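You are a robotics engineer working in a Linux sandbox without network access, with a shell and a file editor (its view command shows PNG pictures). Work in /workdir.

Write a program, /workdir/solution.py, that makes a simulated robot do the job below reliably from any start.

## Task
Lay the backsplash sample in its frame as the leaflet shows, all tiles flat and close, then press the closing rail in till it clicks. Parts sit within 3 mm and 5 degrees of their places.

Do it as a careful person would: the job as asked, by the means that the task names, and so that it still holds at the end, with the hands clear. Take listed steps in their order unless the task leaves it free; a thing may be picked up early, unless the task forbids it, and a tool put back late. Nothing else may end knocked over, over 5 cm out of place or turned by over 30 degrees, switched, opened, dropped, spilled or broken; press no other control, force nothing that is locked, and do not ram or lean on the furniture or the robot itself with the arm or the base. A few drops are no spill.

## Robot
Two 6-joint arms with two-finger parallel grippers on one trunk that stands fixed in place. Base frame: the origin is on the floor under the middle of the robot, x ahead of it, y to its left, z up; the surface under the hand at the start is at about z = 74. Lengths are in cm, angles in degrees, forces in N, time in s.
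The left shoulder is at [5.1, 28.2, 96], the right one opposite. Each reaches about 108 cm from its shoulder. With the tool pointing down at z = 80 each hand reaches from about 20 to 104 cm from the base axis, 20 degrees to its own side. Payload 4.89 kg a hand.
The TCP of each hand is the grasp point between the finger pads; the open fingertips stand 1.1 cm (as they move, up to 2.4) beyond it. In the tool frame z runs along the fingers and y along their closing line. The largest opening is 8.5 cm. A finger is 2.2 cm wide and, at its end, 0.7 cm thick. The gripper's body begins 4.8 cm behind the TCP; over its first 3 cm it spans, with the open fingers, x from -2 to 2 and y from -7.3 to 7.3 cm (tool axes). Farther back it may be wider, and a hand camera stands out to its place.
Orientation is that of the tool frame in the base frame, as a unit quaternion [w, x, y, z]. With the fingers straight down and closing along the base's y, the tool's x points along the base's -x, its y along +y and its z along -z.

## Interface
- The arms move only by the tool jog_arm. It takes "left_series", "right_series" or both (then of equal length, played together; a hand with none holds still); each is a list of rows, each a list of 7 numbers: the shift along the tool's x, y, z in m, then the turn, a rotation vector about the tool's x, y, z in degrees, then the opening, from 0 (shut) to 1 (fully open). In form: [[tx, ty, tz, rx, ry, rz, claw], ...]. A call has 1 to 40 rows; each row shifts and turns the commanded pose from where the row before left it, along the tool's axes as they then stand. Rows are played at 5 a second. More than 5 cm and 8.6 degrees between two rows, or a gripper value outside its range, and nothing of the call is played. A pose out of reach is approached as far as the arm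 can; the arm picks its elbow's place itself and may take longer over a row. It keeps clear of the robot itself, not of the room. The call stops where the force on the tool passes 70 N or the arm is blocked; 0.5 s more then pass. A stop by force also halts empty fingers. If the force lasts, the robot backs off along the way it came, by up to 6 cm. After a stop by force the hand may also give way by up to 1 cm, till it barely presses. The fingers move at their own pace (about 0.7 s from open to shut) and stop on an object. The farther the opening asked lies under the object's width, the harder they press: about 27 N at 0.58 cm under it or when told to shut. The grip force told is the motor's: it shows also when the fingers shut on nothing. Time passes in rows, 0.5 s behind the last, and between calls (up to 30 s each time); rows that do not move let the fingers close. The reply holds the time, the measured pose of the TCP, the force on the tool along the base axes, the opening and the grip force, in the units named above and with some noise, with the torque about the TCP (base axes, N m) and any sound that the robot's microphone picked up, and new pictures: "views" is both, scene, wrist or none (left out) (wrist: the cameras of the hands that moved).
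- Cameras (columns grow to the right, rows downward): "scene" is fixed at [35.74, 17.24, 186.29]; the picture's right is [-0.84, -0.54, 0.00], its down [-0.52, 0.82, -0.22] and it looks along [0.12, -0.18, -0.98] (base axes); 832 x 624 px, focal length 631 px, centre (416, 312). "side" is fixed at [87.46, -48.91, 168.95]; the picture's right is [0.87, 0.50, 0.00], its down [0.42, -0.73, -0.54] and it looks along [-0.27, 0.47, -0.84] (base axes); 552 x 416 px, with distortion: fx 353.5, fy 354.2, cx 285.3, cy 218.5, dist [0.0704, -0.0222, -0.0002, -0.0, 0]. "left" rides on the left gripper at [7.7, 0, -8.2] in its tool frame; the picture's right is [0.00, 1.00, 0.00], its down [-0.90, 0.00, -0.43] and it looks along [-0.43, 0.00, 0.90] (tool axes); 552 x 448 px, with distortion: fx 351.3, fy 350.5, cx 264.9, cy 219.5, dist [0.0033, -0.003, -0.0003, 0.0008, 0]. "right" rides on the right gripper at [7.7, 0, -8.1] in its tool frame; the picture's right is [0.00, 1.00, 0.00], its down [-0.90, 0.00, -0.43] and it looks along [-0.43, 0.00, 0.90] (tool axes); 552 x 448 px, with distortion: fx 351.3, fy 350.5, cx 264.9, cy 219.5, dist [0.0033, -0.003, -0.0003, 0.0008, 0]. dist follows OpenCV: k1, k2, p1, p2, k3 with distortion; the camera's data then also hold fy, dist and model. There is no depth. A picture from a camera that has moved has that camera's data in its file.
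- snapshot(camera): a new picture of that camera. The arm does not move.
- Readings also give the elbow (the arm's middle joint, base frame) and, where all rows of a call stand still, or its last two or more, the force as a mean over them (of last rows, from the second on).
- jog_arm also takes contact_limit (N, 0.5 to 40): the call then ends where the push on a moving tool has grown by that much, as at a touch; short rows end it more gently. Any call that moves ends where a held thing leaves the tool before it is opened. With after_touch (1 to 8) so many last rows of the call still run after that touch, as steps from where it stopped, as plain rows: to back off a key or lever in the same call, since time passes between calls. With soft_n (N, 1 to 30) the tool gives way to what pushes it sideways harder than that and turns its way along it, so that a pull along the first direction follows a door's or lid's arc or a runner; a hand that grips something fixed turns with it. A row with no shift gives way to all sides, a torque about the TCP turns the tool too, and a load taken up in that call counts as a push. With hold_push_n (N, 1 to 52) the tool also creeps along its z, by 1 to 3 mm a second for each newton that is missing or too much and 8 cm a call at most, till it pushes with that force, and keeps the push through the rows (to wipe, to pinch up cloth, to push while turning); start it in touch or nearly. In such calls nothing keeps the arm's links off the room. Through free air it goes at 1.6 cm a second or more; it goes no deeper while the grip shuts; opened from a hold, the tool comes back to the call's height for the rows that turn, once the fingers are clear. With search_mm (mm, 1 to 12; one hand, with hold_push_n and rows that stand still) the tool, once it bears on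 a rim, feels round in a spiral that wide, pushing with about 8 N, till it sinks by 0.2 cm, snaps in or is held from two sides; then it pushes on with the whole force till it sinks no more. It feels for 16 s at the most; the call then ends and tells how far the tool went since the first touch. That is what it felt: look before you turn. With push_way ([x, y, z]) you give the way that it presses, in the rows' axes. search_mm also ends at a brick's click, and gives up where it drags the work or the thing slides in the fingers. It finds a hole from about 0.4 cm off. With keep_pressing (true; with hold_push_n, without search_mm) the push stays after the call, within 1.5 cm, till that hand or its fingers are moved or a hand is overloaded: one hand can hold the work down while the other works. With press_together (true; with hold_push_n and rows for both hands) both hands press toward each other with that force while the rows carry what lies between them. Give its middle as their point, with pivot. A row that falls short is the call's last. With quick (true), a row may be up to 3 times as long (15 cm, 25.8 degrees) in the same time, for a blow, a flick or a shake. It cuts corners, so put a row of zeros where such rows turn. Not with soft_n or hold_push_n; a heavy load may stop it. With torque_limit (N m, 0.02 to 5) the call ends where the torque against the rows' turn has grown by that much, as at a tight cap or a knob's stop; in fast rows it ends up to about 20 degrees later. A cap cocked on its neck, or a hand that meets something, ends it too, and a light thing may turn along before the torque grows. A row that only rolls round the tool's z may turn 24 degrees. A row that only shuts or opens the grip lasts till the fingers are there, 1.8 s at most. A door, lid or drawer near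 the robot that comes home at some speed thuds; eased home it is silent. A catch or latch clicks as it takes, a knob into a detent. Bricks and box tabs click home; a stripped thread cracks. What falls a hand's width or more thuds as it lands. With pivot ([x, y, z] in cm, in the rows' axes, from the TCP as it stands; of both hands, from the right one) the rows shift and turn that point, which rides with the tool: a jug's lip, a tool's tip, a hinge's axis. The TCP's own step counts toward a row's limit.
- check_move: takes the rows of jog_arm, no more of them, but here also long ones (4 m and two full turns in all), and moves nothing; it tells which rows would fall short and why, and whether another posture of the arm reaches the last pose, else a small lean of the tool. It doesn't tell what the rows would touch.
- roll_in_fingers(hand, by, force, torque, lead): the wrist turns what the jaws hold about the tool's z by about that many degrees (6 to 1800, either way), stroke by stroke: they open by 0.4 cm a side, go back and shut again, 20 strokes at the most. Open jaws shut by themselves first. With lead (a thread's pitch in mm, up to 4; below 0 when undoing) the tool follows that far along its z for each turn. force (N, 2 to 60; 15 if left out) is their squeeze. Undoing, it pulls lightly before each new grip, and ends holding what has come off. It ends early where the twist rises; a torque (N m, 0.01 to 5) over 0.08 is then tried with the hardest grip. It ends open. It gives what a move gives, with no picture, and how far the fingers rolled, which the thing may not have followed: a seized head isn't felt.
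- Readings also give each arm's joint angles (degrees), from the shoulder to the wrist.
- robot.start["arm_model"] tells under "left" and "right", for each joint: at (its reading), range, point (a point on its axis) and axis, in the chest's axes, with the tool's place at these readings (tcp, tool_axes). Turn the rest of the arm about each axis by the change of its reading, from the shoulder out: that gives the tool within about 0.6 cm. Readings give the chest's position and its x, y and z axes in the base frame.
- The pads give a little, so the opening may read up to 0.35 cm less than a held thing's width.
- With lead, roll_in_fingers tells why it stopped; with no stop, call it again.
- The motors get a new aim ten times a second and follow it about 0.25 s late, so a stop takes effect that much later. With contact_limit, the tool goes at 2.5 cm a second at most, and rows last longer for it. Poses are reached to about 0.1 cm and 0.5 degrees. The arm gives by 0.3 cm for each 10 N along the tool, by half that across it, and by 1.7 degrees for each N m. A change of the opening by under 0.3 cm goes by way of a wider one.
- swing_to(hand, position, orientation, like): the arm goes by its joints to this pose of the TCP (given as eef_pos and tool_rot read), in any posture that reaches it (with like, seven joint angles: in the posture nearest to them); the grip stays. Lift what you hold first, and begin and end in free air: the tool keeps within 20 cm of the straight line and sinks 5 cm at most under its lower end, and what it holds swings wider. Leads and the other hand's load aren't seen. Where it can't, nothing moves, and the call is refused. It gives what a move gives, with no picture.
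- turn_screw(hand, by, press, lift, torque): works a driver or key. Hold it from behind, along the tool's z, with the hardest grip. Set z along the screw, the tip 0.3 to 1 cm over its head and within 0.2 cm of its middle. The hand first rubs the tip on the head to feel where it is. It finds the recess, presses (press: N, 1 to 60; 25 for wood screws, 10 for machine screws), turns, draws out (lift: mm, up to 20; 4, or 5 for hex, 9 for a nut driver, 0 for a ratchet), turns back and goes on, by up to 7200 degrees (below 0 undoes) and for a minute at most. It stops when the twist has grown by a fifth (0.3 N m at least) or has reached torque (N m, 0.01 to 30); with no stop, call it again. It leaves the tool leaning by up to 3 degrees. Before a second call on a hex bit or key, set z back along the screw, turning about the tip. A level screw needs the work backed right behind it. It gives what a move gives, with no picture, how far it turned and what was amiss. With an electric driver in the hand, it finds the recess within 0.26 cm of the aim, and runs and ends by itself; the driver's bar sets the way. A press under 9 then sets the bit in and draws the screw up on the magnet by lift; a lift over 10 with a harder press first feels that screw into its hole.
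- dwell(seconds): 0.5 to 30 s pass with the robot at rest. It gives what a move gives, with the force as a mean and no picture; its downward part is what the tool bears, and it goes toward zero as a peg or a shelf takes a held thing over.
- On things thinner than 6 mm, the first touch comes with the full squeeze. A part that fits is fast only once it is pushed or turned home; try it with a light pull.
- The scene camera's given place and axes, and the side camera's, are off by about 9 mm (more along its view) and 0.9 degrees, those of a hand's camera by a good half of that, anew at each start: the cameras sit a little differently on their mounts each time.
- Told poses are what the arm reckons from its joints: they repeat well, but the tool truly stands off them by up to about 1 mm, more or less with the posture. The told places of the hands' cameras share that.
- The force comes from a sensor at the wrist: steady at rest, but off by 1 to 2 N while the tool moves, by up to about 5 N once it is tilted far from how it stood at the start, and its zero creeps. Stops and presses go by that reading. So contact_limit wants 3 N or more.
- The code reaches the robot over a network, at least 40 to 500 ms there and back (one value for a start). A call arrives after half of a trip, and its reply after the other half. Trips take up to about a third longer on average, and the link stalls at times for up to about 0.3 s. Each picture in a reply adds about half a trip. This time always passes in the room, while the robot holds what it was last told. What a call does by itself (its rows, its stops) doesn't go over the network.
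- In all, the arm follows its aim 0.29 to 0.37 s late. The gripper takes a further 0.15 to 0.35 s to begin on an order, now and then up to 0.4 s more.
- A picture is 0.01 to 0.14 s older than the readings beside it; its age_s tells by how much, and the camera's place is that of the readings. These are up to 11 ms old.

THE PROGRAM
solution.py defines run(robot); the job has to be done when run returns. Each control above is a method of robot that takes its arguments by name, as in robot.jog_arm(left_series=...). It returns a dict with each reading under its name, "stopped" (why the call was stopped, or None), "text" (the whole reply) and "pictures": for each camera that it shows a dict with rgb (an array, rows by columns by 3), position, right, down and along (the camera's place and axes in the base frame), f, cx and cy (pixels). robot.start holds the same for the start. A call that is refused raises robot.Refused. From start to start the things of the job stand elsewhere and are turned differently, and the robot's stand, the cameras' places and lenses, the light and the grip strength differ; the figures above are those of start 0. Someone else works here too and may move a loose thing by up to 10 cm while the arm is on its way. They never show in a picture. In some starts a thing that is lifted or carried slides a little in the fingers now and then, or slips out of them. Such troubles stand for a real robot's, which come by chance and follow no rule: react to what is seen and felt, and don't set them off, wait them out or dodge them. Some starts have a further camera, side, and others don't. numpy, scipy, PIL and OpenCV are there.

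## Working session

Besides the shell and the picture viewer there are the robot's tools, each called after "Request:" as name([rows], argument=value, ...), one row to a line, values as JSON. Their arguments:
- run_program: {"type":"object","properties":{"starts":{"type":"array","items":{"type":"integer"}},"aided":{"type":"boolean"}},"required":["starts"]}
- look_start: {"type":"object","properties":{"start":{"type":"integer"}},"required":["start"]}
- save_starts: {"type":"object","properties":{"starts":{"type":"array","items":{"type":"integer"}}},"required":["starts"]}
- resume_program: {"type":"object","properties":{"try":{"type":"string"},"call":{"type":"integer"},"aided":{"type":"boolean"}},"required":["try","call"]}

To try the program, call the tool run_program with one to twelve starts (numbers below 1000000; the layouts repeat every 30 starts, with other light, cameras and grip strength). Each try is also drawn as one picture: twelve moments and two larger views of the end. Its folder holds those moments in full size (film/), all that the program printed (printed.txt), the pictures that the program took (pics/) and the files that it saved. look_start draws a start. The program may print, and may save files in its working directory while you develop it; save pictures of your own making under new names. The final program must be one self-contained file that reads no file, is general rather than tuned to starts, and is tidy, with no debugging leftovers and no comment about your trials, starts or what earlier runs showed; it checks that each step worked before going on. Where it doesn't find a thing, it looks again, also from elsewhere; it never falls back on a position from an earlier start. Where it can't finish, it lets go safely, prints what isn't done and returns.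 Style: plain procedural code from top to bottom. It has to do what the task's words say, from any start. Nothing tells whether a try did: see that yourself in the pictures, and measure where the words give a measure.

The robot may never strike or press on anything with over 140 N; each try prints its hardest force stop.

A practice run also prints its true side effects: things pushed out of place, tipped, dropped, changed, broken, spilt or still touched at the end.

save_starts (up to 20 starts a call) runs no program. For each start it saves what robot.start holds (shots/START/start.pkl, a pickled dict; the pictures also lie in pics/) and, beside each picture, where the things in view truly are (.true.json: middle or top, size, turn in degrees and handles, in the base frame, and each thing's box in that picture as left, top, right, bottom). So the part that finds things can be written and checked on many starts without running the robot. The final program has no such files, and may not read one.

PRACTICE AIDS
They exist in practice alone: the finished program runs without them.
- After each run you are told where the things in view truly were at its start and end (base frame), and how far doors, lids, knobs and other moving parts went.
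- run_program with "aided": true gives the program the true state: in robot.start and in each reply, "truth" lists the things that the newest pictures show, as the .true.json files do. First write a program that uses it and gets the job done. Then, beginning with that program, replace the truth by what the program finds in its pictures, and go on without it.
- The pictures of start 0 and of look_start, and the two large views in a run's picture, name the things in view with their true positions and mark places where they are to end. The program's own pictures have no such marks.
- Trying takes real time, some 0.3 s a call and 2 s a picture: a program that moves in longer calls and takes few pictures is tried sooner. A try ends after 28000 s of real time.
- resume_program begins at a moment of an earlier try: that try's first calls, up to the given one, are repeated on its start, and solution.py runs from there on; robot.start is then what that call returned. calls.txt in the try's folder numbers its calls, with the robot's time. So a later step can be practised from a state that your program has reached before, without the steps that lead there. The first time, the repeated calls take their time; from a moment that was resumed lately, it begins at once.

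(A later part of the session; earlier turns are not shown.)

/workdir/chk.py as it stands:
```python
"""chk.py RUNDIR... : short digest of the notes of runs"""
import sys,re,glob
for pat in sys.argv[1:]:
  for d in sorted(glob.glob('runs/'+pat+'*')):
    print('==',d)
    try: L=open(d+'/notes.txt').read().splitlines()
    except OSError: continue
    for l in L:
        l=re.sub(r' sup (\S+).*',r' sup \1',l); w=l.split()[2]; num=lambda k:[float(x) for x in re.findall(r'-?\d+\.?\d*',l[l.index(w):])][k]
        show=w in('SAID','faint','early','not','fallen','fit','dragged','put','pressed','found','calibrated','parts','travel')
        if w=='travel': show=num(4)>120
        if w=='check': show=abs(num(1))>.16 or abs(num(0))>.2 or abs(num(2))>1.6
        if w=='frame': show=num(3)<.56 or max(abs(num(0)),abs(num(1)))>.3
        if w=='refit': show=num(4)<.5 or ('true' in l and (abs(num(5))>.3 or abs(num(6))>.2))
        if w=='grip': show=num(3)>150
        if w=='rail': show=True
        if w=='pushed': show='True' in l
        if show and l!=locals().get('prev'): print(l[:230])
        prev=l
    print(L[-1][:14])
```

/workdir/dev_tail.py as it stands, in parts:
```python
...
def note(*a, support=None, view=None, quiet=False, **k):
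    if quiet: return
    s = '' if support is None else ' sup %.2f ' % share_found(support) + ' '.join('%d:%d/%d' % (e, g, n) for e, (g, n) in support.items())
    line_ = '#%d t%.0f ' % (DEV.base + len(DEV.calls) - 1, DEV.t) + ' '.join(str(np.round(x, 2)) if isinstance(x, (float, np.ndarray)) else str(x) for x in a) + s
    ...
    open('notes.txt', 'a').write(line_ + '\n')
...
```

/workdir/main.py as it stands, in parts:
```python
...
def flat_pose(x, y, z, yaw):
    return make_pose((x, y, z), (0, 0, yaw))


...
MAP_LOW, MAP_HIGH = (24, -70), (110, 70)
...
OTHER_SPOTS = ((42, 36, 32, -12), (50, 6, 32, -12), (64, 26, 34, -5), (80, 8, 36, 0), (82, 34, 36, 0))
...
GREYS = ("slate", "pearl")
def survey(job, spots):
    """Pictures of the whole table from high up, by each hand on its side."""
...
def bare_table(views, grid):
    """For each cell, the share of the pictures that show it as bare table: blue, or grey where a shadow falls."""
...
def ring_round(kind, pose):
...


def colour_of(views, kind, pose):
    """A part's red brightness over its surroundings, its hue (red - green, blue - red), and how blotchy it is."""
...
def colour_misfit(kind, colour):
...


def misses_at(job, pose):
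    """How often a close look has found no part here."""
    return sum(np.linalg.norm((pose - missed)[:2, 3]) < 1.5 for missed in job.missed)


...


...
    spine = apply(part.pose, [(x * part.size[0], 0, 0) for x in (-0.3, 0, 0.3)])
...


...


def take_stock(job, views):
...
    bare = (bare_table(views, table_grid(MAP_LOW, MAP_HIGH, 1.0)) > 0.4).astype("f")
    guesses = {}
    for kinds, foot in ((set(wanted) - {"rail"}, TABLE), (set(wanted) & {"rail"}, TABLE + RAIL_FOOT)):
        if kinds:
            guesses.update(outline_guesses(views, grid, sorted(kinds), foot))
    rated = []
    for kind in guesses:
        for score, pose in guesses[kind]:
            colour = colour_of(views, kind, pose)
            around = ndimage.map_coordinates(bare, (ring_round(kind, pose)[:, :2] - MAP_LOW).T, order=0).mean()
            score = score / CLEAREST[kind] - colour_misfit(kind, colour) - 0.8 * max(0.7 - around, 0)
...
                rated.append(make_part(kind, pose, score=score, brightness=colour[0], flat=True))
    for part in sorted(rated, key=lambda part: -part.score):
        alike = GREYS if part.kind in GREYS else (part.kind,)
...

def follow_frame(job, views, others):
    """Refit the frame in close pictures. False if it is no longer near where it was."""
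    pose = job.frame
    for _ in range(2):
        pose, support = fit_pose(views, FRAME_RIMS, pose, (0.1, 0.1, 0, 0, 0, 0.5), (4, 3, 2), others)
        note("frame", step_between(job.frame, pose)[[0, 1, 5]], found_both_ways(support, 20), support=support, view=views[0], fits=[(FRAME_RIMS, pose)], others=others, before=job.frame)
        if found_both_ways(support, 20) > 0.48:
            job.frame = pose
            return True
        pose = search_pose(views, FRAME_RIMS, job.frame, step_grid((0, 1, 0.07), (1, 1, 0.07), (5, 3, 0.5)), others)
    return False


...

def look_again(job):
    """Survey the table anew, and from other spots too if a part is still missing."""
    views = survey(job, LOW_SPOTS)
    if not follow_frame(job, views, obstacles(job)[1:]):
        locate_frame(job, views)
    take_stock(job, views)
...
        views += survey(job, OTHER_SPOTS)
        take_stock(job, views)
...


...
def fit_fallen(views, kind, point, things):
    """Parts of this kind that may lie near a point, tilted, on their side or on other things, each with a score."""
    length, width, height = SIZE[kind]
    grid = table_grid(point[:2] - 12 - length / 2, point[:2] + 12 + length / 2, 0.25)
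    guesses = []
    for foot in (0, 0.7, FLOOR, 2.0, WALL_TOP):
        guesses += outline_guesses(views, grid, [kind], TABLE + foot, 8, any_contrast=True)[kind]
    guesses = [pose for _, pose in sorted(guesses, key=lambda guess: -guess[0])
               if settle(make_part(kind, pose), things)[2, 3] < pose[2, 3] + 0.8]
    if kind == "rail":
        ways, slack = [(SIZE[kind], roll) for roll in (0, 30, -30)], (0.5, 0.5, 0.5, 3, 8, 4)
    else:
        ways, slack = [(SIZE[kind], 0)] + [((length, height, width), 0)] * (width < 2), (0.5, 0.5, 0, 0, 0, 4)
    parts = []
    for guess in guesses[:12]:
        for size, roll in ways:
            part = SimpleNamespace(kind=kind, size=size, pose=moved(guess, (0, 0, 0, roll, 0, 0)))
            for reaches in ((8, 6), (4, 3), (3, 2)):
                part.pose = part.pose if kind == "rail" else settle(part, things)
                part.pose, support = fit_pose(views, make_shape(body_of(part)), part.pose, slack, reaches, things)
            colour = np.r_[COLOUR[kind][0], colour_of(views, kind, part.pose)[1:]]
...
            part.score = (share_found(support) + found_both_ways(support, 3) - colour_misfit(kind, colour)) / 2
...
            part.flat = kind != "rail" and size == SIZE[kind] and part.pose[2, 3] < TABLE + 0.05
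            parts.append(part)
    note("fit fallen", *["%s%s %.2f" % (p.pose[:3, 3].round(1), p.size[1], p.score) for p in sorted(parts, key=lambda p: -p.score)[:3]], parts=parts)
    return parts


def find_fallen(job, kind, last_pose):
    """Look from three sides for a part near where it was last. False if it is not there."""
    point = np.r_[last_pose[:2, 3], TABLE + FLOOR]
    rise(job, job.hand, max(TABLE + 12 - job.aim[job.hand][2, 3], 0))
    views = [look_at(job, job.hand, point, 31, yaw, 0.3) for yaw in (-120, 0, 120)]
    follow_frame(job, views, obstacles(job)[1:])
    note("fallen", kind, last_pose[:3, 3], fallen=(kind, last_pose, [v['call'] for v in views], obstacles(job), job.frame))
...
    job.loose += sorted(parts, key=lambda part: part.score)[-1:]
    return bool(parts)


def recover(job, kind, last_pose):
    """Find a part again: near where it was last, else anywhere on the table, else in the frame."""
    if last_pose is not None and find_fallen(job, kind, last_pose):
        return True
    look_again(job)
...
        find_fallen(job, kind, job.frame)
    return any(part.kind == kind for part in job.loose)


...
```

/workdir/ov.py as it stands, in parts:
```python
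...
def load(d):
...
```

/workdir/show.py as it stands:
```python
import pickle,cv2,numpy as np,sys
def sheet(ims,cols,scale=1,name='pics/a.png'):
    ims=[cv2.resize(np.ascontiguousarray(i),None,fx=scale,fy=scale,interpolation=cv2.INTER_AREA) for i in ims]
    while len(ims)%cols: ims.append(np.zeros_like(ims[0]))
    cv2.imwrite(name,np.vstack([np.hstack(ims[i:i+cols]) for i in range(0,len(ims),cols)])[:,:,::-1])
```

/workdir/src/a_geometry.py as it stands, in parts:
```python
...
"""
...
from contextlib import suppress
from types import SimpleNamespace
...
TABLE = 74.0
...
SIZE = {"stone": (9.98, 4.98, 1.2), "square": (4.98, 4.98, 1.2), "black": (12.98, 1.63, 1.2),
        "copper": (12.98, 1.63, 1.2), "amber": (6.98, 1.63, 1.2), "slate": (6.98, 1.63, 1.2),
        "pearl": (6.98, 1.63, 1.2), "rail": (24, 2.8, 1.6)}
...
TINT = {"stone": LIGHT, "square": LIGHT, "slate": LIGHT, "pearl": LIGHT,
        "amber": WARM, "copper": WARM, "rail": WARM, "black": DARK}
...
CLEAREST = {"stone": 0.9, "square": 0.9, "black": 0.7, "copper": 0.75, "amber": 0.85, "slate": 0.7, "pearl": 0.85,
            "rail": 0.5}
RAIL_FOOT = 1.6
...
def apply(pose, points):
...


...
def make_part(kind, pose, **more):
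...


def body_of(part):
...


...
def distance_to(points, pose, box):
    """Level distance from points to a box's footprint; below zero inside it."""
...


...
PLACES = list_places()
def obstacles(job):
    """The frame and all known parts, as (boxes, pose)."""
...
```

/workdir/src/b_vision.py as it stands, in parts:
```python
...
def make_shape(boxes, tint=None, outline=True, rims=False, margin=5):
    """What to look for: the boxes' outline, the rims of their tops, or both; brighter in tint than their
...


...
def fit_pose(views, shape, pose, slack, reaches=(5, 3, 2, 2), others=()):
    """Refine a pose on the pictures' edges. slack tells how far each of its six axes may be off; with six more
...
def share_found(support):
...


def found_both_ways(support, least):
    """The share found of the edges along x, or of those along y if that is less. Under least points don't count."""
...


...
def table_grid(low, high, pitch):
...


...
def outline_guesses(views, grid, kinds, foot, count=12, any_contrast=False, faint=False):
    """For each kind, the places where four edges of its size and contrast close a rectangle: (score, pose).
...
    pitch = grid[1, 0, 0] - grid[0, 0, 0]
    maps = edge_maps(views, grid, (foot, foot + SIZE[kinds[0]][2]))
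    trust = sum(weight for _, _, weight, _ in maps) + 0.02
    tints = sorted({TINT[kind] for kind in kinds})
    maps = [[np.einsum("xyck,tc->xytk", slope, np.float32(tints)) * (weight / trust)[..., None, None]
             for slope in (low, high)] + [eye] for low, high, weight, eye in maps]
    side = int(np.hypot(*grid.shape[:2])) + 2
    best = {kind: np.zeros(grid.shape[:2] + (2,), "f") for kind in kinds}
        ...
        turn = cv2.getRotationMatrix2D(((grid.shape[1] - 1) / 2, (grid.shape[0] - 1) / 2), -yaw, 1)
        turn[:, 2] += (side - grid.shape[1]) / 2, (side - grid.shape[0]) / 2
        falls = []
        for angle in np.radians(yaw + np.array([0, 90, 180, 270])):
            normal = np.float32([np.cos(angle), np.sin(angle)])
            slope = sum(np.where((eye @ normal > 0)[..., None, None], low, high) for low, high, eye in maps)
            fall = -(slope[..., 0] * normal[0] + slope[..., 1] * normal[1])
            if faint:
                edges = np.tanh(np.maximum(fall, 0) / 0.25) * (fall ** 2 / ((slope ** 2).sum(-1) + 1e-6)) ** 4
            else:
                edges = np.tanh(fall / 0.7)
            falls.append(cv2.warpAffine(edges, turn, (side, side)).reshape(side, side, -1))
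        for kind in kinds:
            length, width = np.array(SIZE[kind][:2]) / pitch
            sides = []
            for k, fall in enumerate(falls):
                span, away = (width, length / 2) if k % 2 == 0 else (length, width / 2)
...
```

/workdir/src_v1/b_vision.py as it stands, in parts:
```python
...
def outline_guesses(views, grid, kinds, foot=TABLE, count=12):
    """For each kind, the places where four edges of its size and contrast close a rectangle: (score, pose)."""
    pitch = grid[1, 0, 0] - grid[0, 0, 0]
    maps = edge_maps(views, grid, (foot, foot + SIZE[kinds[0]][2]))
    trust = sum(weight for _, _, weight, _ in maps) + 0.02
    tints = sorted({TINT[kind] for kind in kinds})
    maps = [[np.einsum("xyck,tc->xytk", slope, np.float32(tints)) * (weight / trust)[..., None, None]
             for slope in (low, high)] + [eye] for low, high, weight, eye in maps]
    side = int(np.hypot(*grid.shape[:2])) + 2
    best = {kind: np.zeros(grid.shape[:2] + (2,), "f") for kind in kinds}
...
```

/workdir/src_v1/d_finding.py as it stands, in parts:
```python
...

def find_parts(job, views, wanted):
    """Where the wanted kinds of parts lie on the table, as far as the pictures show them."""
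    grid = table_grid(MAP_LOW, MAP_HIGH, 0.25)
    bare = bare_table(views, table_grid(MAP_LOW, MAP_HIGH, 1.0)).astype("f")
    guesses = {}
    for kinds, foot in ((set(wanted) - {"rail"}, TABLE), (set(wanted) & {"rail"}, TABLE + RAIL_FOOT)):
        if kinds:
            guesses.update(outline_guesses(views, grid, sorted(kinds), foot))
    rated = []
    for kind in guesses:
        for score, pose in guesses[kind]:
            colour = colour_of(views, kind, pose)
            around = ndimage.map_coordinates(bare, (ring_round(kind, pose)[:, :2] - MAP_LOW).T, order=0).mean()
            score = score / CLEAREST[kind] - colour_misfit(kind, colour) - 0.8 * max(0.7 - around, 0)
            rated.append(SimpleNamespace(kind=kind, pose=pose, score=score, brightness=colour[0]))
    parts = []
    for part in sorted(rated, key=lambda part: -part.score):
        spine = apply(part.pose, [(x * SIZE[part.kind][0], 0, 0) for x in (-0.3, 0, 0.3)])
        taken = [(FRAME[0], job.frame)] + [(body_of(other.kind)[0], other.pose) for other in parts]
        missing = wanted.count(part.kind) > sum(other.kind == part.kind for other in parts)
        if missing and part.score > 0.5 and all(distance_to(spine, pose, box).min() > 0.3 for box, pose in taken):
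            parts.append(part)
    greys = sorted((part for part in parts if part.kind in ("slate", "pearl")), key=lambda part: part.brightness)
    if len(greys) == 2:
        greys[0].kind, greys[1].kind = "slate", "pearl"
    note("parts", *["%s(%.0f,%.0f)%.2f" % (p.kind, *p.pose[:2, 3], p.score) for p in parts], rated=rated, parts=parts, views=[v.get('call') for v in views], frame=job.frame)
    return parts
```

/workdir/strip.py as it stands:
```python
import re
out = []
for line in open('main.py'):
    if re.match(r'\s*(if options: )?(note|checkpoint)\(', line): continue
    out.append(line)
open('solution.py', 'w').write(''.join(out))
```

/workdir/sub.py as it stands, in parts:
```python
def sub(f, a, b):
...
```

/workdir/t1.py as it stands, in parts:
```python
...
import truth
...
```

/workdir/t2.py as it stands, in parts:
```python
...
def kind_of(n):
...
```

```bash
cd /workdir && python3 - <<'E'
from sub import sub
sub('b_vision.py', '''np.tanh(np.maximum(fall, 0) / CL) * (fall ** 2 / ((slope ** 2).sum(-1) + 1e-6)) ** PW''', '''np.tanh(np.maximum(fall, 0) / 0.25) * (fall ** 2 / ((slope ** 2).sum(-1) + 1e-6)) ** 4''')
sub('b_vision.py', '''close a rectangle: (score, pose)."""''', '''close a rectangle: (score, pose).
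    The search for faint outlines also counts weak edges, and is not put off by strong ones that cross them."""''')
s=open('src/d_finding.py').read()
a=s.index('def find_parts('); b=s.index('def follow_frame(')
s=s[:a]+'''def misses_at(job, pose):
    """How often a close look has found no part here."""
    return sum(np.linalg.norm((pose - missed)[:2, 3]) < 1.5 for missed in job.missed)


def plausible(job, pose):
    """False inside a tall thing, and where a part has been missed twice."""
    headroom = ndimage.map_coordinates(job.room, (apply(pose, [(0, 0, 8)]) - (*MAP_LOW, TABLE)).T, order=1)[0]
    return headroom > -1 and misses_at(job, pose) < 2


def lies_free(job, part):
    spine = apply(part.pose, [(x * part.size[0], 0, 0) for x in (-0.3, 0, 0.3)])
    return all(distance_to(spine, pose, boxes[0]).min() > 0.3 for boxes, pose in obstacles(job))


def missing_kinds(job):
    """The kinds of the parts that are neither laid nor known to lie about, the broadest first."""
    missing = Counter(place.kind for place in PLACES) - Counter(part.kind for part in job.laid + job.loose)
    return sorted(missing.elements(), key=lambda kind: -SIZE[kind][0] * SIZE[kind][1])


def take_stock(job, views):
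    """Note where the parts that are not yet laid lie on the table, as far as the pictures show them plainly."""
    job.loose = []
    wanted, grid = missing_kinds(job), table_grid(MAP_LOW, MAP_HIGH, 0.25)
    bare = (bare_table(views, table_grid(MAP_LOW, MAP_HIGH, 1.0)) > 0.4).astype("f")
    guesses = {}
    for kinds, foot in ((set(wanted) - {"rail"}, TABLE), (set(wanted) & {"rail"}, TABLE + RAIL_FOOT)):
        if kinds:
            guesses.update(outline_guesses(views, grid, sorted(kinds), foot))
    rated = []
    for kind in guesses:
        for score, pose in guesses[kind]:
            colour = colour_of(views, kind, pose)
            around = ndimage.map_coordinates(bare, (ring_round(kind, pose)[:, :2] - MAP_LOW).T, order=0).mean()
            score = score / CLEAREST[kind] - colour_misfit(kind, colour) - 0.8 * max(0.7 - around, 0)
            if score > 0.5 and plausible(job, pose):
                rated.append(make_part(kind, pose, score=score, brightness=colour[0], flat=True))
    for part in sorted(rated, key=lambda part: -part.score):
        alike = GREYS if part.kind in GREYS else (part.kind,)
        if sum(kind in alike for kind in wanted) > sum(other.kind in alike for other in job.loose):
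            job.loose += [part] if lies_free(job, part) else []
    greys = sorted((part for part in job.loose if part.kind in GREYS), key=lambda part: part.brightness)
    if len(greys) == 2:
        greys[0].kind, greys[1].kind = GREYS
    note("parts", len(job.loose), missing_kinds(job), *["%s(%.0f,%.0f)%.2f" % (p.kind, *p.pose[:2, 3], p.score) for p in job.loose[::-1]], rated=rated, parts=list(job.loose), views=[v.get('call') for v in views], frame=job.frame)


def find_faint(job, views, kind):
    """Look for a part by its rim alone, as a patch of light can wash out its colour and half of its outline."""
    foot, parts = TABLE + RAIL_FOOT * (kind == "rail"), []
    for _, pose in outline_guesses(views, table_grid(MAP_LOW, MAP_HIGH, 0.25), [kind], foot, 40, faint=True)[kind]:
        part = make_part(kind, pose, flat=True)
        if plausible(job, pose) and lies_free(job, part):
            shape = make_shape(body_of(part), TINT[kind], outline=False, rims=True)
            part.pose, support = fit_pose(views, shape, pose, (0.3, 0.3, 0, 0, 0, 2), (3, 2))
            part.score = (share_found(support) + found_both_ways(support, 1)) / 2
            parts.append(part)
    note("faint", kind, *["(%.1f,%.1f)%.2f" % (*p.pose[:2, 3], p.score) for p in sorted(parts, key=lambda p: -p.score)[:4]])
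    job.loose += sorted((part for part in parts if part.score > 0.48), key=lambda part: part.score)[-1:]


'''+s[b:]
a=s.index('def take_stock(job, views, lenient'); b=s.index('def look_again(')
s=s[:a]+s[b:]
open('src/d_finding.py','w').write(s)
sub('d_finding.py', '''    if not all_known(job):
        views += survey(job, OTHER_SPOTS)
        take_stock(job, views)
    if not all_known(job):
        take_stock(job, views, lenient=True)
''', '''    if missing_kinds(job):
        views += survey(job, OTHER_SPOTS)
        take_stock(job, views)
    for kind in missing_kinds(job):
        find_faint(job, views, kind)
''')
sub('d_finding.py', '''    known = sum(part.kind == kind for part in job.loose + job.laid)
    if known < sum(place.kind == kind for place in PLACES):
''', '''    if kind in missing_kinds(job):
''')
sub('d_finding.py', '''    parts = [part for part in fit_fallen(views, kind, point, obstacles(job))
             if part.score > 0.66 and misses_at(job, part.pose) < 2 and headroom(job, part.pose) > -1]
''', '''    parts = fit_fallen(views, kind, point, obstacles(job))
    parts = [part for part in parts if part.score > 0.66 and plausible(job, part.pose)]
''')
sub('d_finding.py', '''            part.score = (share_found(support) + found_both_ways(support, 3) - colour_misfit(kind, colour)) / 2
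''', '''            known = any(np.linalg.norm((pose - part.pose)[:2, 3]) < 1.2 for _, pose in things[1:])
            part.score = (share_found(support) + found_both_ways(support, 3) - colour_misfit(kind, colour)) / 2
            part.score -= 0.15 * known
''')
sub('g_run.py', 'if not all_known(job):', 'if missing_kinds(job):')
sub('a_geometry.py', 'from contextlib', 'from collections import Counter\nfrom contextlib')
E
sed -i "s/'SAID','early'/'SAID','faint','early'/" chk.py
./build.sh; grep -n "all_known\|headroom\|lenient\|find_parts" main.py; cat > t36.py <<'E'
"""take_stock + find_faint on logged surveys; with argv[2]: also drop each kind in turn / look for an absent part"""
from ov import *
from t2 import kind_of
import main,time
main.note=lambda *a,**k:a[0]=='faint' and print('   ',*a)
for d in sorted(glob.glob('runs/'+sys.argv[1]+'*')):
    calls,notes,T,view=load(d); pts,room=pickle.load(open(d+'/points.pkl','rb'))
    n=[n for n in notes if 'rated' in n][-1]; V=[view(i,n['mounts']) for i in n['views']]
    job=SimpleNamespace(room=room,frame=n['frame'],laid=[],loose=[],missed=[]); t0=time.time()
    take_stock(job,V); print(d,missing_kinds(job))
    for k in missing_kinds(job): find_faint(job,V,k)
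    print('   ',len(job.loose),'worst',max(min(np.linalg.norm((p.pose[:3,3]-t['centre'])[:2]) for t in T if kind_of(t['name'])==p.kind) for p in job.loose).round(2),'%.0fs'%(time.time()-t0))
    if len(sys.argv)>2:
        L=list(job.loose)
        for k in sys.argv[2].split(','): job.loose=list(L); find_faint(job,V,k)
E
python3 t36.py 023 square,black,slate,amber,rail
```

```text
848:    headroom = ndimage.map_coordinates(job.room, (apply(pose, [(0, 0, 8)]) - (*MAP_LOW, TABLE)).T, order=1)[0]
849:    return headroom > -1 and misses_at(job, pose) < 2
Still running in the background as job /tmp/bash_jobs.1000/12f3b04ad92a (pid 7099).
```

```bash
cd /workdir
cat /tmp/bash_jobs.1000/12f3b04ad92a/stdout /tmp/bash_jobs.1000/12f3b04ad92a/stderr; cat /tmp/bash_jobs.1000/12f3b04ad92a/rc; ps aux | grep t36 | head -3
```

```text
848:    headroom = ndimage.map_coordinates(job.room, (apply(pose, [(0, 0, 8)]) - (*MAP_LOW, TABLE)).T, order=1)[0]
849:    return headroom > -1 and misses_at(job, pose) < 2
runs/023_start210 ['stone']
    faint stone (43.3,23.8)0.54 (57.2,-66.7)0.40 (51.6,-49.4)0.38 (84.9,19.5)0.35
    14 worst 0.21 50s
    faint square (84.9,22.2)0.36 (66.9,-64.4)0.28 (98.7,22.5)0.27 (87.1,-54.3)0.25
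    faint black (53.2,-61.2)0.51 (104.0,-23.0)0.43 (85.8,11.0)0.41 (58.0,-61.1)0.30
    faint slate (84.2,11.5)0.52 (83.2,20.8)0.50 (88.8,-55.5)0.49 (84.6,-0.5)0.46
    faint amber (49.9,-47.8)0.37 (52.7,-45.0)0.24 (63.3,-45.0)0.10 (52.5,-57.2)0.10
    faint rail (65.2,-56.1)0.33 (54.5,-56.0)0.27 (50.9,-55.7)0.20 (61.5,-56.0)0.18
runs/023_start213 ['stone', 'stone']
    faint stone (48.0,24.5)0.89 (37.9,10.6)0.81 (51.6,-58.4)0.33 (55.5,-54.7)0.31
    faint stone (37.9,10.6)0.81 (51.6,-58.4)0.33 (55.5,-54.7)0.31 (51.6,-54.7)0.30
    14 worst 0.34 63s
    faint square (85.8,-23.7)0.36 (51.7,-60.9)0.33 (87.4,-62.0)0.29 (55.1,-60.9)0.28
    faint black (49.5,-66.1)0.62 (103.6,53.0)0.59 (103.4,-55.2)0.55 (56.0,-49.6)0.47
    faint slate (60.4,-59.5)0.54 (83.4,12.5)0.53 (84.3,-6.5)0.50 (76.3,-36.9)0.42
    faint amber (63.3,-62.5)0.29 (52.6,-62.7)0.26 (50.0,-52.9)0.19 (63.5,-50.1)0.10
    faint rail (65.3,-60.8)0.40 (54.6,-61.0)0.31 (83.6,-14.0)0.19 (50.6,-60.7)0.12
runs/023_start231 []
    14 worst 0.25 35s
    faint square (96.8,-59.2)0.59 (95.6,-23.8)0.50 (74.5,-52.2)0.49 (58.7,-69.4)0.47
    faint black (62.8,-66.2)0.89 (91.5,2.0)0.48 (68.8,-66.4)0.47 (80.4,-59.2)0.39
    faint slate (93.1,-22.8)0.86 (85.1,-29.5)0.75 (84.9,-33.5)0.71 (62.8,-62.5)0.70
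    faint amber (62.7,-62.5)0.59 (60.1,-59.8)0.56 (62.7,-49.9)0.38 (73.5,-50.0)0.38
    faint rail (32.5,-23.4)0.39 (71.3,-61.0)0.35 (60.7,-60.8)0.23 (32.7,48.2)0.22
runs/023_start232 ['stone']
    faint stone (47.6,25.8)0.80 (51.8,-54.7)0.46 (54.2,-60.9)0.38 (51.7,-58.4)0.37
    14 worst 0.41 49s
    faint square (51.7,-60.9)0.45 (51.8,-52.2)0.39 (61.2,-60.8)0.29 (98.9,15.2)0.28
    faint black (56.1,-49.5)0.51 (66.2,23.1)0.51 (53.3,-66.3)0.50 (51.0,24.9)0.50
    faint slate (84.3,-10.7)0.59 (75.9,-33.9)0.41 (86.7,-24.0)0.36 (66.2,-54.1)0.32
    faint amber (50.0,-59.9)0.43 (50.1,-52.7)0.39 (52.6,-62.7)0.37 (63.3,-62.5)0.23
    faint rail (65.3,-60.8)0.34 (54.7,-60.9)0.34 (61.6,-60.9)0.30 (83.6,5.6)0.20
runs/023_start24 ['stone']
    faint stone (39.6,26.7)0.54 (54.2,-52.9)0.38 (64.5,-55.3)0.38 (86.1,-8.2)0.33
    14 worst 0.22 49s
    faint square (61.1,-60.6)0.41 (55.1,-60.8)0.37 (85.9,-23.4)0.36 (46.8,23.7)0.34
    faint black (49.7,-66.1)0.63 (55.9,-49.5)0.51 (102.6,-55.2)0.46 (104.0,-42.8)0.43
    faint slate (83.9,12.8)0.51 (53.0,-62.4)0.46 (66.1,-53.7)0.33 (63.1,-51.2)0.31
    faint amber (60.5,-59.7)0.50 (49.9,-52.7)0.40 (76.7,-26.3)0.36 (52.8,-49.8)0.28
    faint rail (65.3,-60.7)0.40 (54.6,-60.9)0.31 (83.8,-13.7)0.23 (84.0,4.5)0.21
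runs/023_start44 ['stone', 'copper']
    faint stone (47.5,23.8)0.74 (85.9,-21.8)0.43 (54.3,-52.8)0.39 (85.9,-18.7)0.28
    faint copper (35.4,-35.1)0.70 (50.0,-56.7)0.32 (75.5,-31.6)0.21 (83.2,-57.1)0.18
    14 worst 0.35 60s
    faint square (61.7,-60.7)0.44 (85.9,-24.3)0.38 (51.7,-60.8)0.33 (87.3,-61.9)0.30
    faint black (49.3,-66.0)0.57 (55.8,-49.5)0.53 (30.7,59.2)0.51 (61.0,-49.5)0.50
    faint slate (26.8,35.5)0.51 (75.5,-30.3)0.40 (75.5,-34.6)0.40 (60.3,-59.7)0.30
    faint amber (89.0,-60.3)0.29 (75.4,-30.3)0.28 (83.5,-23.2)0.24 (50.0,-53.0)0.18
    faint rail (65.3,-60.7)0.41 (54.6,-60.9)0.31 (84.0,3.5)0.21 (83.8,-14.7)0.19
0
agent     7232  0.0  0.0   4320  2664 ?        S    16:40   0:00 grep t36
```

```bash
cd /workdir && cat > t37.py <<'E'
from ov import *
import main
FALSE={'210':[('black',53.2,-61.2),('slate',84.2,11.5),('slate',83.2,20.8),('slate',88.8,-55.5)],
'213':[('black',49.5,-66.1),('black',103.6,53),('black',103.4,-55.2),('slate',60.4,-59.5),('slate',83.4,12.5),('slate',84.3,-6.5)],
'231':[('square',96.8,-59.2),('square',95.6,-23.8),('square',74.5,-52.2),('black',62.8,-66.2),('slate',93.1,-22.8),('slate',85.1,-29.5),('slate',84.9,-33.5),('amber',62.7,-62.5)],
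'232':[('black',56.1,-49.5),('black',66.2,23.1),('black',51,24.9),('slate',84.3,-10.7)],'24':[('black',55.9,-49.5),('slate',83.9,12.8),('amber',60.5,-59.7)],'44':[('black',30.7,59.2),('black',61,-49.5),('slate',26.8,35.5)]}
from t2 import kind_of
for s,L in FALSE.items():
    d='runs/023_start'+s; calls,notes,T,view=load(d); pts,room=pickle.load(open(d+'/points.pkl','rb'))
    n=[n for n in notes if 'rated' in n][-1]; V=[view(i,n['mounts']) for i in n['views']]
    grid=table_grid(MAP_LOW,MAP_HIGH,1.0); bare=(bare_table(V,grid)>0.4).astype('f')
    near=cv2.blur(bare,(17,17))
    f=lambda x,y:'h%.0f n%.2f'%(ndimage.map_coordinates(room,[[x-24],[y+70],[8]],order=1)[0],near[int(x-24),int(y+70)])
    print(s,'false',*[f(x,y)+';' for k,x,y in L])
    print('   true',*[f(*t['centre'][:2])+';' for t in T if kind_of(t['name']) in SIZE])
    print('   copper',[(round(p.score,2),p.pose[:2,3]) for p in n['rated'] if p.kind=='copper'], [colour_of(V,'copper',flat_pose(*t['centre'][:2],74,t['yaw'])) for t in T if 'copper' in t['name']])
E
python3 t37.py
```

```text
210 false h1 n0.41; h1 n0.25; h2 n0.52; h2 n0.52;
   true h10 n0.80; h4 n0.43; h9 n0.99; h4 n0.95; h12 n0.97; h7 n0.94; h9 n0.89; h9 n0.84; h2 n0.84; h3 n0.82; h2 n0.75; h3 n0.73; h6 n0.80; h2 n0.71;
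   copper [(np.float64(1.13), array([ 52.75, -22.  ]))] [array([ 0.2 ,  0.39, -0.63,  0.05], dtype=float32)]
213 false h1 n0.53; h1 n0.52; h2 n0.74; h0 n0.27; h2 n0.53; h1 n0.03;
   true h3 n0.19; h10 n0.46; h16 n1.00; h16 n0.92; h18 n0.93; h15 n0.97; h4 n0.75; h10 n0.88; h3 n0.91; h4 n0.30; h4 n0.91; h2 n0.82; h2 n0.82; h2 n0.64;
   copper [(np.float64(1.09), array([ 72., -32.]))] [array([ 0.22,  0.4 , -0.65,  0.1 ], dtype=float32)]
231 false h2 n0.44; h-0 n0.45; h3 n0.48; h1 n0.55; h2 n0.50; h2 n0.74; h3 n0.72; h4 n0.48;
   true h3 n0.78; h3 n0.82; h30 n0.97; h16 n0.95; h18 n0.96; h9 n0.48; h20 n0.92; h11 n0.97; h4 n0.91; h4 n0.57; h6 n0.75; h3 n0.81; h13 n0.83; h2 n0.72;
   copper [(np.float64(1.0), array([ 55.5, -31.5]))] [array([ 0.18,  0.39, -0.58,  0.04], dtype=float32)]
232 false h2 n0.54; h4 n0.77; h1 n0.67; h-1 n0.34;
   true h2 n0.83; h2 n0.58; h13 n0.92; h21 n0.94; h9 n0.90; h11 n0.92; h26 n0.84; h21 n0.92; h11 n0.87; h3 n0.78; h7 n0.73; h1 n0.81; h4 n0.75; h3 n0.75;
   copper [(np.float64(1.11), array([ 51. , -21.5]))] [array([ 0.2 ,  0.37, -0.53,  0.04], dtype=float32)]
24 false h2 n0.56; h1 n0.64; h1 n0.15;
   true h9 n0.42; h3 n0.69; h8 n0.94; h11 n0.90; h12 n0.92; h13 n0.91; h3 n0.91; h15 n0.96; h3 n0.85; h20 n0.66; h12 n0.90; h-1 n0.76; h16 n0.77; h3 n0.64;
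   copper [(np.float64(1.09), array([ 41.75, -32.75]))] [array([ 0.28,  0.42, -0.64,  0.08], dtype=float32)]
44 false h1 n0.52; h1 n0.56; h21 n0.76;
   true h21 n0.84; h9 n0.62; h33 n1.00; h11 n0.89; h20 n0.97; h9 n0.99; h22 n0.93; h20 n0.92; h4 n0.87; h3 n0.83; h10 n0.88; h2 n0.81; h2 n0.44; h3 n0.79;
   copper [(np.float64(0.88), array([ 35.25, -35.  ]))] [array([ 0.31,  0.28, -0.36,  0.05], dtype=float32)]
```

```bash
cd /workdir && cat build.sh && wc -l src/* && cat src/d_finding.py
```

```text
#!/bin/bash
# build.sh [final | experiment-file]
cd /workdir; cat src/[a-y]_*.py > main.py
if [ "$1" = final ]; then python3 strip.py; else cat main.py dev_tail.py $1 > solution.py; fi
  143 src/a_geometry.py
  378 src/b_vision.py
  176 src/c_arms.py
  303 src/d_finding.py
  225 src/e_picking.py
  170 src/f_laying.py
   56 src/g_run.py
 1451 total
# ---------------------------------------------------------------- looking round

# Where the left hand looks from (x, y, height over the table, lean); the right hand mirrors it.
LOW_SPOTS = ((46, 20, 38, -12), (74, 20, 38, 0), (66, 40, 38, -8))
HIGH_SPOTS = ((70, 38, 50, -12), (62, 31, 50, -12), (62, 40, 50, -12), (50, 32, 50, -12))
OTHER_SPOTS = ((42, 36, 32, -12), (50, 6, 32, -12), (64, 26, 34, -5), (80, 8, 36, 0), (82, 34, 36, 0))
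TALLEST = 30
GREYS = ("slate", "pearl")


def survey(job, spots):
    """Pictures of the whole table from high up, by each hand on its side."""
    views = []
    for hand in HANDS:
        take_turn(job, hand)
        for x, y, height, lean in spots:
            travel(job, hand, tool_down((x, y * side_of(hand), TABLE + height), 0, lean), FULL_OPENING)
            views.append(look(job, hand))
    return views


def find_frame(views):
    guesses = frame_guesses(views, table_grid(MAP_LOW, MAP_HIGH, 0.5))
    return max(guesses, key=lambda pose: frame_evidence(views, pose))


def calibrate_hand(job, hand, far_views):
    """Measure the frame and the hand camera's mount together. False if the frame's edges were not all there."""
    take_turn(job, hand)
    views = []
    for yaw, height, back in ((0, 26, 4), (90, 17, 1), (0, 17, 6), (-90, 17, 1)):
        goal = tool_down(job.frame[:3, 3] + (0, 0, height), yaw * side_of(hand))
        travel(job, hand, moved(goal, (back, 0, 0, 0, 0, 0)), FULL_OPENING)
        views.append(look(job, hand))
    mount = job.mounts[hand]
    pose, support = calibrate(views, [view for view in far_views if view["hand"] == hand], job.frame)
    note("calibrated", hand, step_between(job.frame, pose)[[0, 1, 5]], step_between(mount, job.mounts[hand]), share_found(support), frame=pose)
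    if share_found(support) < 0.65:
        job.mounts[hand] = mount
        return False
    job.frame = pose
    return True


def blueness(colours, seen):
    """Blue over red, as a share of the table's; and log red over the table's."""
    red, blue = colours[..., 0], colours[..., 2] - colours[..., 0]
    table = seen & (blue >= np.percentile(blue[seen], 75))
    return blue / max(np.median(blue[table]), 0.2), red - np.median(red[table])


def bare_table(views, grid):
    """For each cell, the share of the pictures that show it as bare table: blue, or grey where a shadow falls."""
    bare, count = np.zeros(grid.shape[:2]), np.zeros(grid.shape[:2])
    for view in views:
        colours, weight = from_above(view, grid, TABLE)
        if weight.any():
            blue, red = blueness(colours, weight > 0)
            bare += ndimage.binary_opening((weight > 0) & (((red < 0.2) & (blue > -0.15)) | (blue > 0.5)))
            count += weight > 0
    return bare / np.maximum(count, 1)


def surface_heights(view, partners, step=3):
    """For every third pixel, the greatest height at which it matches pictures taken from nearby (999: unknown)."""
    camera, mask = camera_of(view), unhidden(view)[::step, ::step] > 0.99
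    rows, columns = np.mgrid[:view["log"].shape[0]:step, :view["log"].shape[1]:step]
    rays = np.dstack([(np.dstack([columns, rows]) - view["centre"]) / view["focal"], np.ones(rows.shape)])
    rays = rays @ camera[:3, :3].T
    pictures = [np.where(unhidden(other)[..., None] > 0, cv2.GaussianBlur(other["log"], (0, 0), 1.5), np.nan)
                for other in [view] + partners]
    heights, costs = np.arange(TABLE, TABLE + TALLEST, 0.6), []
    for z in heights:
        points = camera[:3, 3] + rays * (z - camera[2, 3]) / rays[..., 2:]
        gaps = [sample(log, project(other, points)) - pictures[0][::step, ::step]
                for other, log in zip(partners, pictures[1:])]
        if z == TABLE:
            gains = [np.nanmedian(gap, (0, 1)) for gap in gaps]
        gaps = [cv2.blur(np.fmin(np.abs(gap - gain).max(-1), 0.3), (3, 3)) for gap, gain in zip(gaps, gains)]
        costs.append(np.sort(gaps, 0)[:2].mean(0))
    least = np.min(costs, 0)
    top = np.where(np.array(costs) < 1.3 * least + 0.005, heights[:, None, None], 0).max(0)
    top = ndimage.maximum_filter(np.where(least < 0.06, top, 999), 3)
    blue, red = blueness(view["log"][::step, ::step], mask)
    table = ndimage.binary_opening(mask & (blue > 0.45) & (red < 0.35), np.ones((3, 3)))
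    return np.where(table, TABLE, top).astype("f")


def map_room(job, views):
    """Carve away the space that the pictures see through; keep, for each cubic cm, the distance to what is left.
    Beyond the table a wall may stand."""
    grid = table_grid(MAP_LOW, MAP_HIGH, 1.0)
    cells = np.dstack([grid, np.full(grid.shape[:2], TABLE)])
    surfaces = []
    for view in views:
        partners = sorted((other for other in views if other["hand"] == view["hand"] and other is not view),
                          key=lambda other: np.linalg.norm(camera_of(other) - camera_of(view)))
        surfaces.append(surface_heights(view, partners[:4]))
    heights = np.full(grid.shape[:2], TALLEST)
    for z in range(TALLEST - 1, -1, -1):
        for view, surface in zip(views, surfaces):
            pixels = (project(view, cells + (0, 0, z + 0.5)) / 3).astype("f")
            heights[cv2.remap(surface, pixels, None, cv2.INTER_NEAREST, borderValue=999) < TABLE + z + 0.5] = z
    bare = ndimage.binary_opening(bare_table(views, grid) > 0.5, iterations=2)
    heights[bare] = 0
    heights[distance_to(cells, job.frame, FRAME[0]) < 2] = 0
    table = np.zeros(grid.shape[:2], np.uint8)
    cv2.fillConvexPoly(table, cv2.convexHull(np.argwhere(bare)[:, ::-1].astype(np.int32)), 1)
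    heights[table == 0] = 99
    heights[(grid[..., 0] < 45) & (np.abs(grid[..., 1]) < 57)] = 0
    solid = np.arange(2 * TALLEST) < np.where(heights > 5, heights, 0)[..., None]
    job.room = ndimage.distance_transform_edt(~solid) - ndimage.distance_transform_edt(solid)
    note("room", heights=heights)


def ring_round(kind, pose):
    x, y = SIZE[kind][0] / 2, SIZE[kind][1] / 2
    return apply(pose, [(a * x, b * (y + 1.8), 0) for a in np.linspace(-1, 1, 8) for b in (-1, 1)]
                 + [(a * (x + 1.8), b * y, 0) for a in (-1, 1) for b in (-1, 0, 1)])


def colour_of(views, kind, pose):
    """A part's red brightness over its surroundings, its hue (red - green, blue - red), and how blotchy it is."""
    length, width, height = SIZE[kind]
    along, across = np.linspace(-1, 1, 9), np.linspace(-1, 1, 3)
    top = apply(pose, [(x * (length / 2 - 0.6), y * (width / 2 - 0.5), height) for x in along for y in across])
    found = []
    for view in views:
        mask, inside, around = unhidden(view), project(view, top), project(view, ring_round(kind, pose))
        inside, around = (pixels[sample(mask, pixels) > 0.99] for pixels in (inside, around))
        if len(inside) > 15 and len(around) > 8:
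            colours = sample(view["log"], inside)
            red, green, blue = np.median(colours, 0)
            found.append((red - np.median(sample(view["log"], around)[:, 0]), red - green, blue - red,
                          colours[:, 0].std()))
    return np.median(found, 0) if found else np.full(4, 9.0)


def colour_misfit(kind, colour):
    off = np.abs(colour - (*COLOUR[kind], 0)) - (0.12, 0.07, 0.15, 0.12)
    return np.maximum(off, 0) @ (0.7, 2.0, 1.2, 1.0)


def misses_at(job, pose):
    """How often a close look has found no part here."""
    return sum(np.linalg.norm((pose - missed)[:2, 3]) < 1.5 for missed in job.missed)


def plausible(job, pose):
    """False inside a tall thing, and where a part has been missed twice."""
    headroom = ndimage.map_coordinates(job.room, (apply(pose, [(0, 0, 8)]) - (*MAP_LOW, TABLE)).T, order=1)[0]
    return headroom > -1 and misses_at(job, pose) < 2


def lies_free(job, part):
    spine = apply(part.pose, [(x * part.size[0], 0, 0) for x in (-0.3, 0, 0.3)])
    return all(distance_to(spine, pose, boxes[0]).min() > 0.3 for boxes, pose in obstacles(job))


def missing_kinds(job):
    """The kinds of the parts that are neither laid nor known to lie about, the broadest first."""
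    missing = Counter(place.kind for place in PLACES) - Counter(part.kind for part in job.laid + job.loose)
    return sorted(missing.elements(), key=lambda kind: -SIZE[kind][0] * SIZE[kind][1])


def take_stock(job, views):
    """Note where the parts that are not yet laid lie on the table, as far as the pictures show them plainly."""
    job.loose = []
    wanted, grid = missing_kinds(job), table_grid(MAP_LOW, MAP_HIGH, 0.25)
    bare = (bare_table(views, table_grid(MAP_LOW, MAP_HIGH, 1.0)) > 0.4).astype("f")
    guesses = {}
    for kinds, foot in ((set(wanted) - {"rail"}, TABLE), (set(wanted) & {"rail"}, TABLE + RAIL_FOOT)):
        if kinds:
            guesses.update(outline_guesses(views, grid, sorted(kinds), foot))
    rated = []
    for kind in guesses:
        for score, pose in guesses[kind]:
            colour = colour_of(views, kind, pose)
            around = ndimage.map_coordinates(bare, (ring_round(kind, pose)[:, :2] - MAP_LOW).T, order=0).mean()
            score = score / CLEAREST[kind] - colour_misfit(kind, colour) - 0.8 * max(0.7 - around, 0)
            if score > 0.5 and plausible(job, pose):
                rated.append(make_part(kind, pose, score=score, brightness=colour[0], flat=True))
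    for part in sorted(rated, key=lambda part: -part.score):
        alike = GREYS if part.kind in GREYS else (part.kind,)
        if sum(kind in alike for kind in wanted) > sum(other.kind in alike for other in job.loose):
            job.loose += [part] if lies_free(job, part) else []
    greys = sorted((part for part in job.loose if part.kind in GREYS), key=lambda part: part.brightness)
    if len(greys) == 2:
        greys[0].kind, greys[1].kind = GREYS
    note("parts", len(job.loose), missing_kinds(job), *["%s(%.0f,%.0f)%.2f" % (p.kind, *p.pose[:2, 3], p.score) for p in job.loose[::-1]], rated=rated, parts=list(job.loose), views=[v.get('call') for v in views], frame=job.frame)


def find_faint(job, views, kind):
    """Look for a part by its rim alone, as a patch of light can wash out its colour and half of its outline."""
    foot, parts = TABLE + RAIL_FOOT * (kind == "rail"), []
    for _, pose in outline_guesses(views, table_grid(MAP_LOW, MAP_HIGH, 0.25), [kind], foot, 40, faint=True)[kind]:
        part = make_part(kind, pose, flat=True)
        if plausible(job, pose) and lies_free(job, part):
            shape = make_shape(body_of(part), TINT[kind], outline=False, rims=True)
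            part.pose, support = fit_pose(views, shape, pose, (0.3, 0.3, 0, 0, 0, 2), (3, 2))
            part.score = (share_found(support) + found_both_ways(support, 1)) / 2
            parts.append(part)
    note("faint", kind, *["(%.1f,%.1f)%.2f" % (*p.pose[:2, 3], p.score) for p in sorted(parts, key=lambda p: -p.score)[:4]])
    job.loose += sorted((part for part in parts if part.score > 0.48), key=lambda part: part.score)[-1:]


def follow_frame(job, views, others):
    """Refit the frame in close pictures. False if it is no longer near where it was."""
    pose = job.frame
    for _ in range(2):
        pose, support = fit_pose(views, FRAME_RIMS, pose, (0.1, 0.1, 0, 0, 0, 0.5), (4, 3, 2), others)
        note("frame", step_between(job.frame, pose)[[0, 1, 5]], found_both_ways(support, 20), support=support, view=views[0], fits=[(FRAME_RIMS, pose)], others=others, before=job.frame)
        if found_both_ways(support, 20) > 0.48:
            job.frame = pose
            return True
        pose = search_pose(views, FRAME_RIMS, job.frame, step_grid((0, 1, 0.07), (1, 1, 0.07), (5, 3, 0.5)), others)
    return False


def locate_frame(job, views):
    """Find the frame in a survey and measure it from close by with each hand."""
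    job.frame = find_frame(views)
    note("found", job.frame[:2, 3], yaw_of(job.frame), frame=job.frame, views=[v.get('call') for v in views])
    return all(calibrate_hand(job, hand, views) for hand in HANDS[::-1])


def look_again(job):
    """Survey the table anew, and from other spots too if a part is still missing."""
    views = survey(job, LOW_SPOTS)
    if not follow_frame(job, views, obstacles(job)[1:]):
        locate_frame(job, views)
    take_stock(job, views)
    if missing_kinds(job):
        views += survey(job, OTHER_SPOTS)
        take_stock(job, views)
    for kind in missing_kinds(job):
        find_faint(job, views, kind)


def settle(part, things):
    """The pose in which a tile at this spot comes to rest on the table and on the things under it."""
    level = flat_pose(*part.pose[:2, 3], TABLE, yaw_of(part.pose))
    x, y = (np.linspace(0.25 - size / 2, size / 2 - 0.25, int(3 * size)) for size in part.size[:2])
    spots = np.array([(a, b, 1) for a in x for b in y])
    ground = np.max([np.where(distance_to(apply(level, spots), pose, box) < 0, pose[2, 3] + box[1, 2], TABLE)
                     for boxes, pose in things for box in boxes], 0)
    slope_x, slope_y, height = linprog((0, 0, 1), -spots, TABLE - ground, bounds=(None, None)).x
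    return level @ make_pose((0, 0, height), np.degrees(np.arctan((slope_y, -slope_x, 0))))


def fit_fallen(views, kind, point, things):
    """Parts of this kind that may lie near a point, tilted, on their side or on other things, each with a score."""
    length, width, height = SIZE[kind]
    grid = table_grid(point[:2] - 12 - length / 2, point[:2] + 12 + length / 2, 0.25)
    guesses = []
    for foot in (0, 0.7, FLOOR, 2.0, WALL_TOP):
        guesses += outline_guesses(views, grid, [kind], TABLE + foot, 8, any_contrast=True)[kind]
    guesses = [pose for _, pose in sorted(guesses, key=lambda guess: -guess[0])
               if settle(make_part(kind, pose), things)[2, 3] < pose[2, 3] + 0.8]
    if kind == "rail":
        ways, slack = [(SIZE[kind], roll) for roll in (0, 30, -30)], (0.5, 0.5, 0.5, 3, 8, 4)
    else:
        ways, slack = [(SIZE[kind], 0)] + [((length, height, width), 0)] * (width < 2), (0.5, 0.5, 0, 0, 0, 4)
    parts = []
    for guess in guesses[:12]:
        for size, roll in ways:
            part = SimpleNamespace(kind=kind, size=size, pose=moved(guess, (0, 0, 0, roll, 0, 0)))
            for reaches in ((8, 6), (4, 3), (3, 2)):
                part.pose = part.pose if kind == "rail" else settle(part, things)
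                part.pose, support = fit_pose(views, make_shape(body_of(part)), part.pose, slack, reaches, things)
            colour = np.r_[COLOUR[kind][0], colour_of(views, kind, part.pose)[1:]]
            known = any(np.linalg.norm((pose - part.pose)[:2, 3]) < 1.2 for _, pose in things[1:])
            part.score = (share_found(support) + found_both_ways(support, 3) - colour_misfit(kind, colour)) / 2
            part.score -= 0.15 * known
            part.flat = kind != "rail" and size == SIZE[kind] and part.pose[2, 3] < TABLE + 0.05
            parts.append(part)
    note("fit fallen", *["%s%s %.2f" % (p.pose[:3, 3].round(1), p.size[1], p.score) for p in sorted(parts, key=lambda p: -p.score)[:3]], parts=parts)
    return parts


def find_fallen(job, kind, last_pose):
    """Look from three sides for a part near where it was last. False if it is not there."""
    point = np.r_[last_pose[:2, 3], TABLE + FLOOR]
    rise(job, job.hand, max(TABLE + 12 - job.aim[job.hand][2, 3], 0))
    views = [look_at(job, job.hand, point, 31, yaw, 0.3) for yaw in (-120, 0, 120)]
    follow_frame(job, views, obstacles(job)[1:])
    note("fallen", kind, last_pose[:3, 3], fallen=(kind, last_pose, [v['call'] for v in views], obstacles(job), job.frame))
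    parts = fit_fallen(views, kind, point, obstacles(job))
    parts = [part for part in parts if part.score > 0.66 and plausible(job, part.pose)]
    job.loose += sorted(parts, key=lambda part: part.score)[-1:]
    return bool(parts)


def recover(job, kind, last_pose):
    """Find a part again: near where it was last, else anywhere on the table, else in the frame."""
    if last_pose is not None and find_fallen(job, kind, last_pose):
        return True
    look_again(job)
    if kind in missing_kinds(job):
        find_fallen(job, kind, job.frame)
    return any(part.kind == kind for part in job.loose)
```

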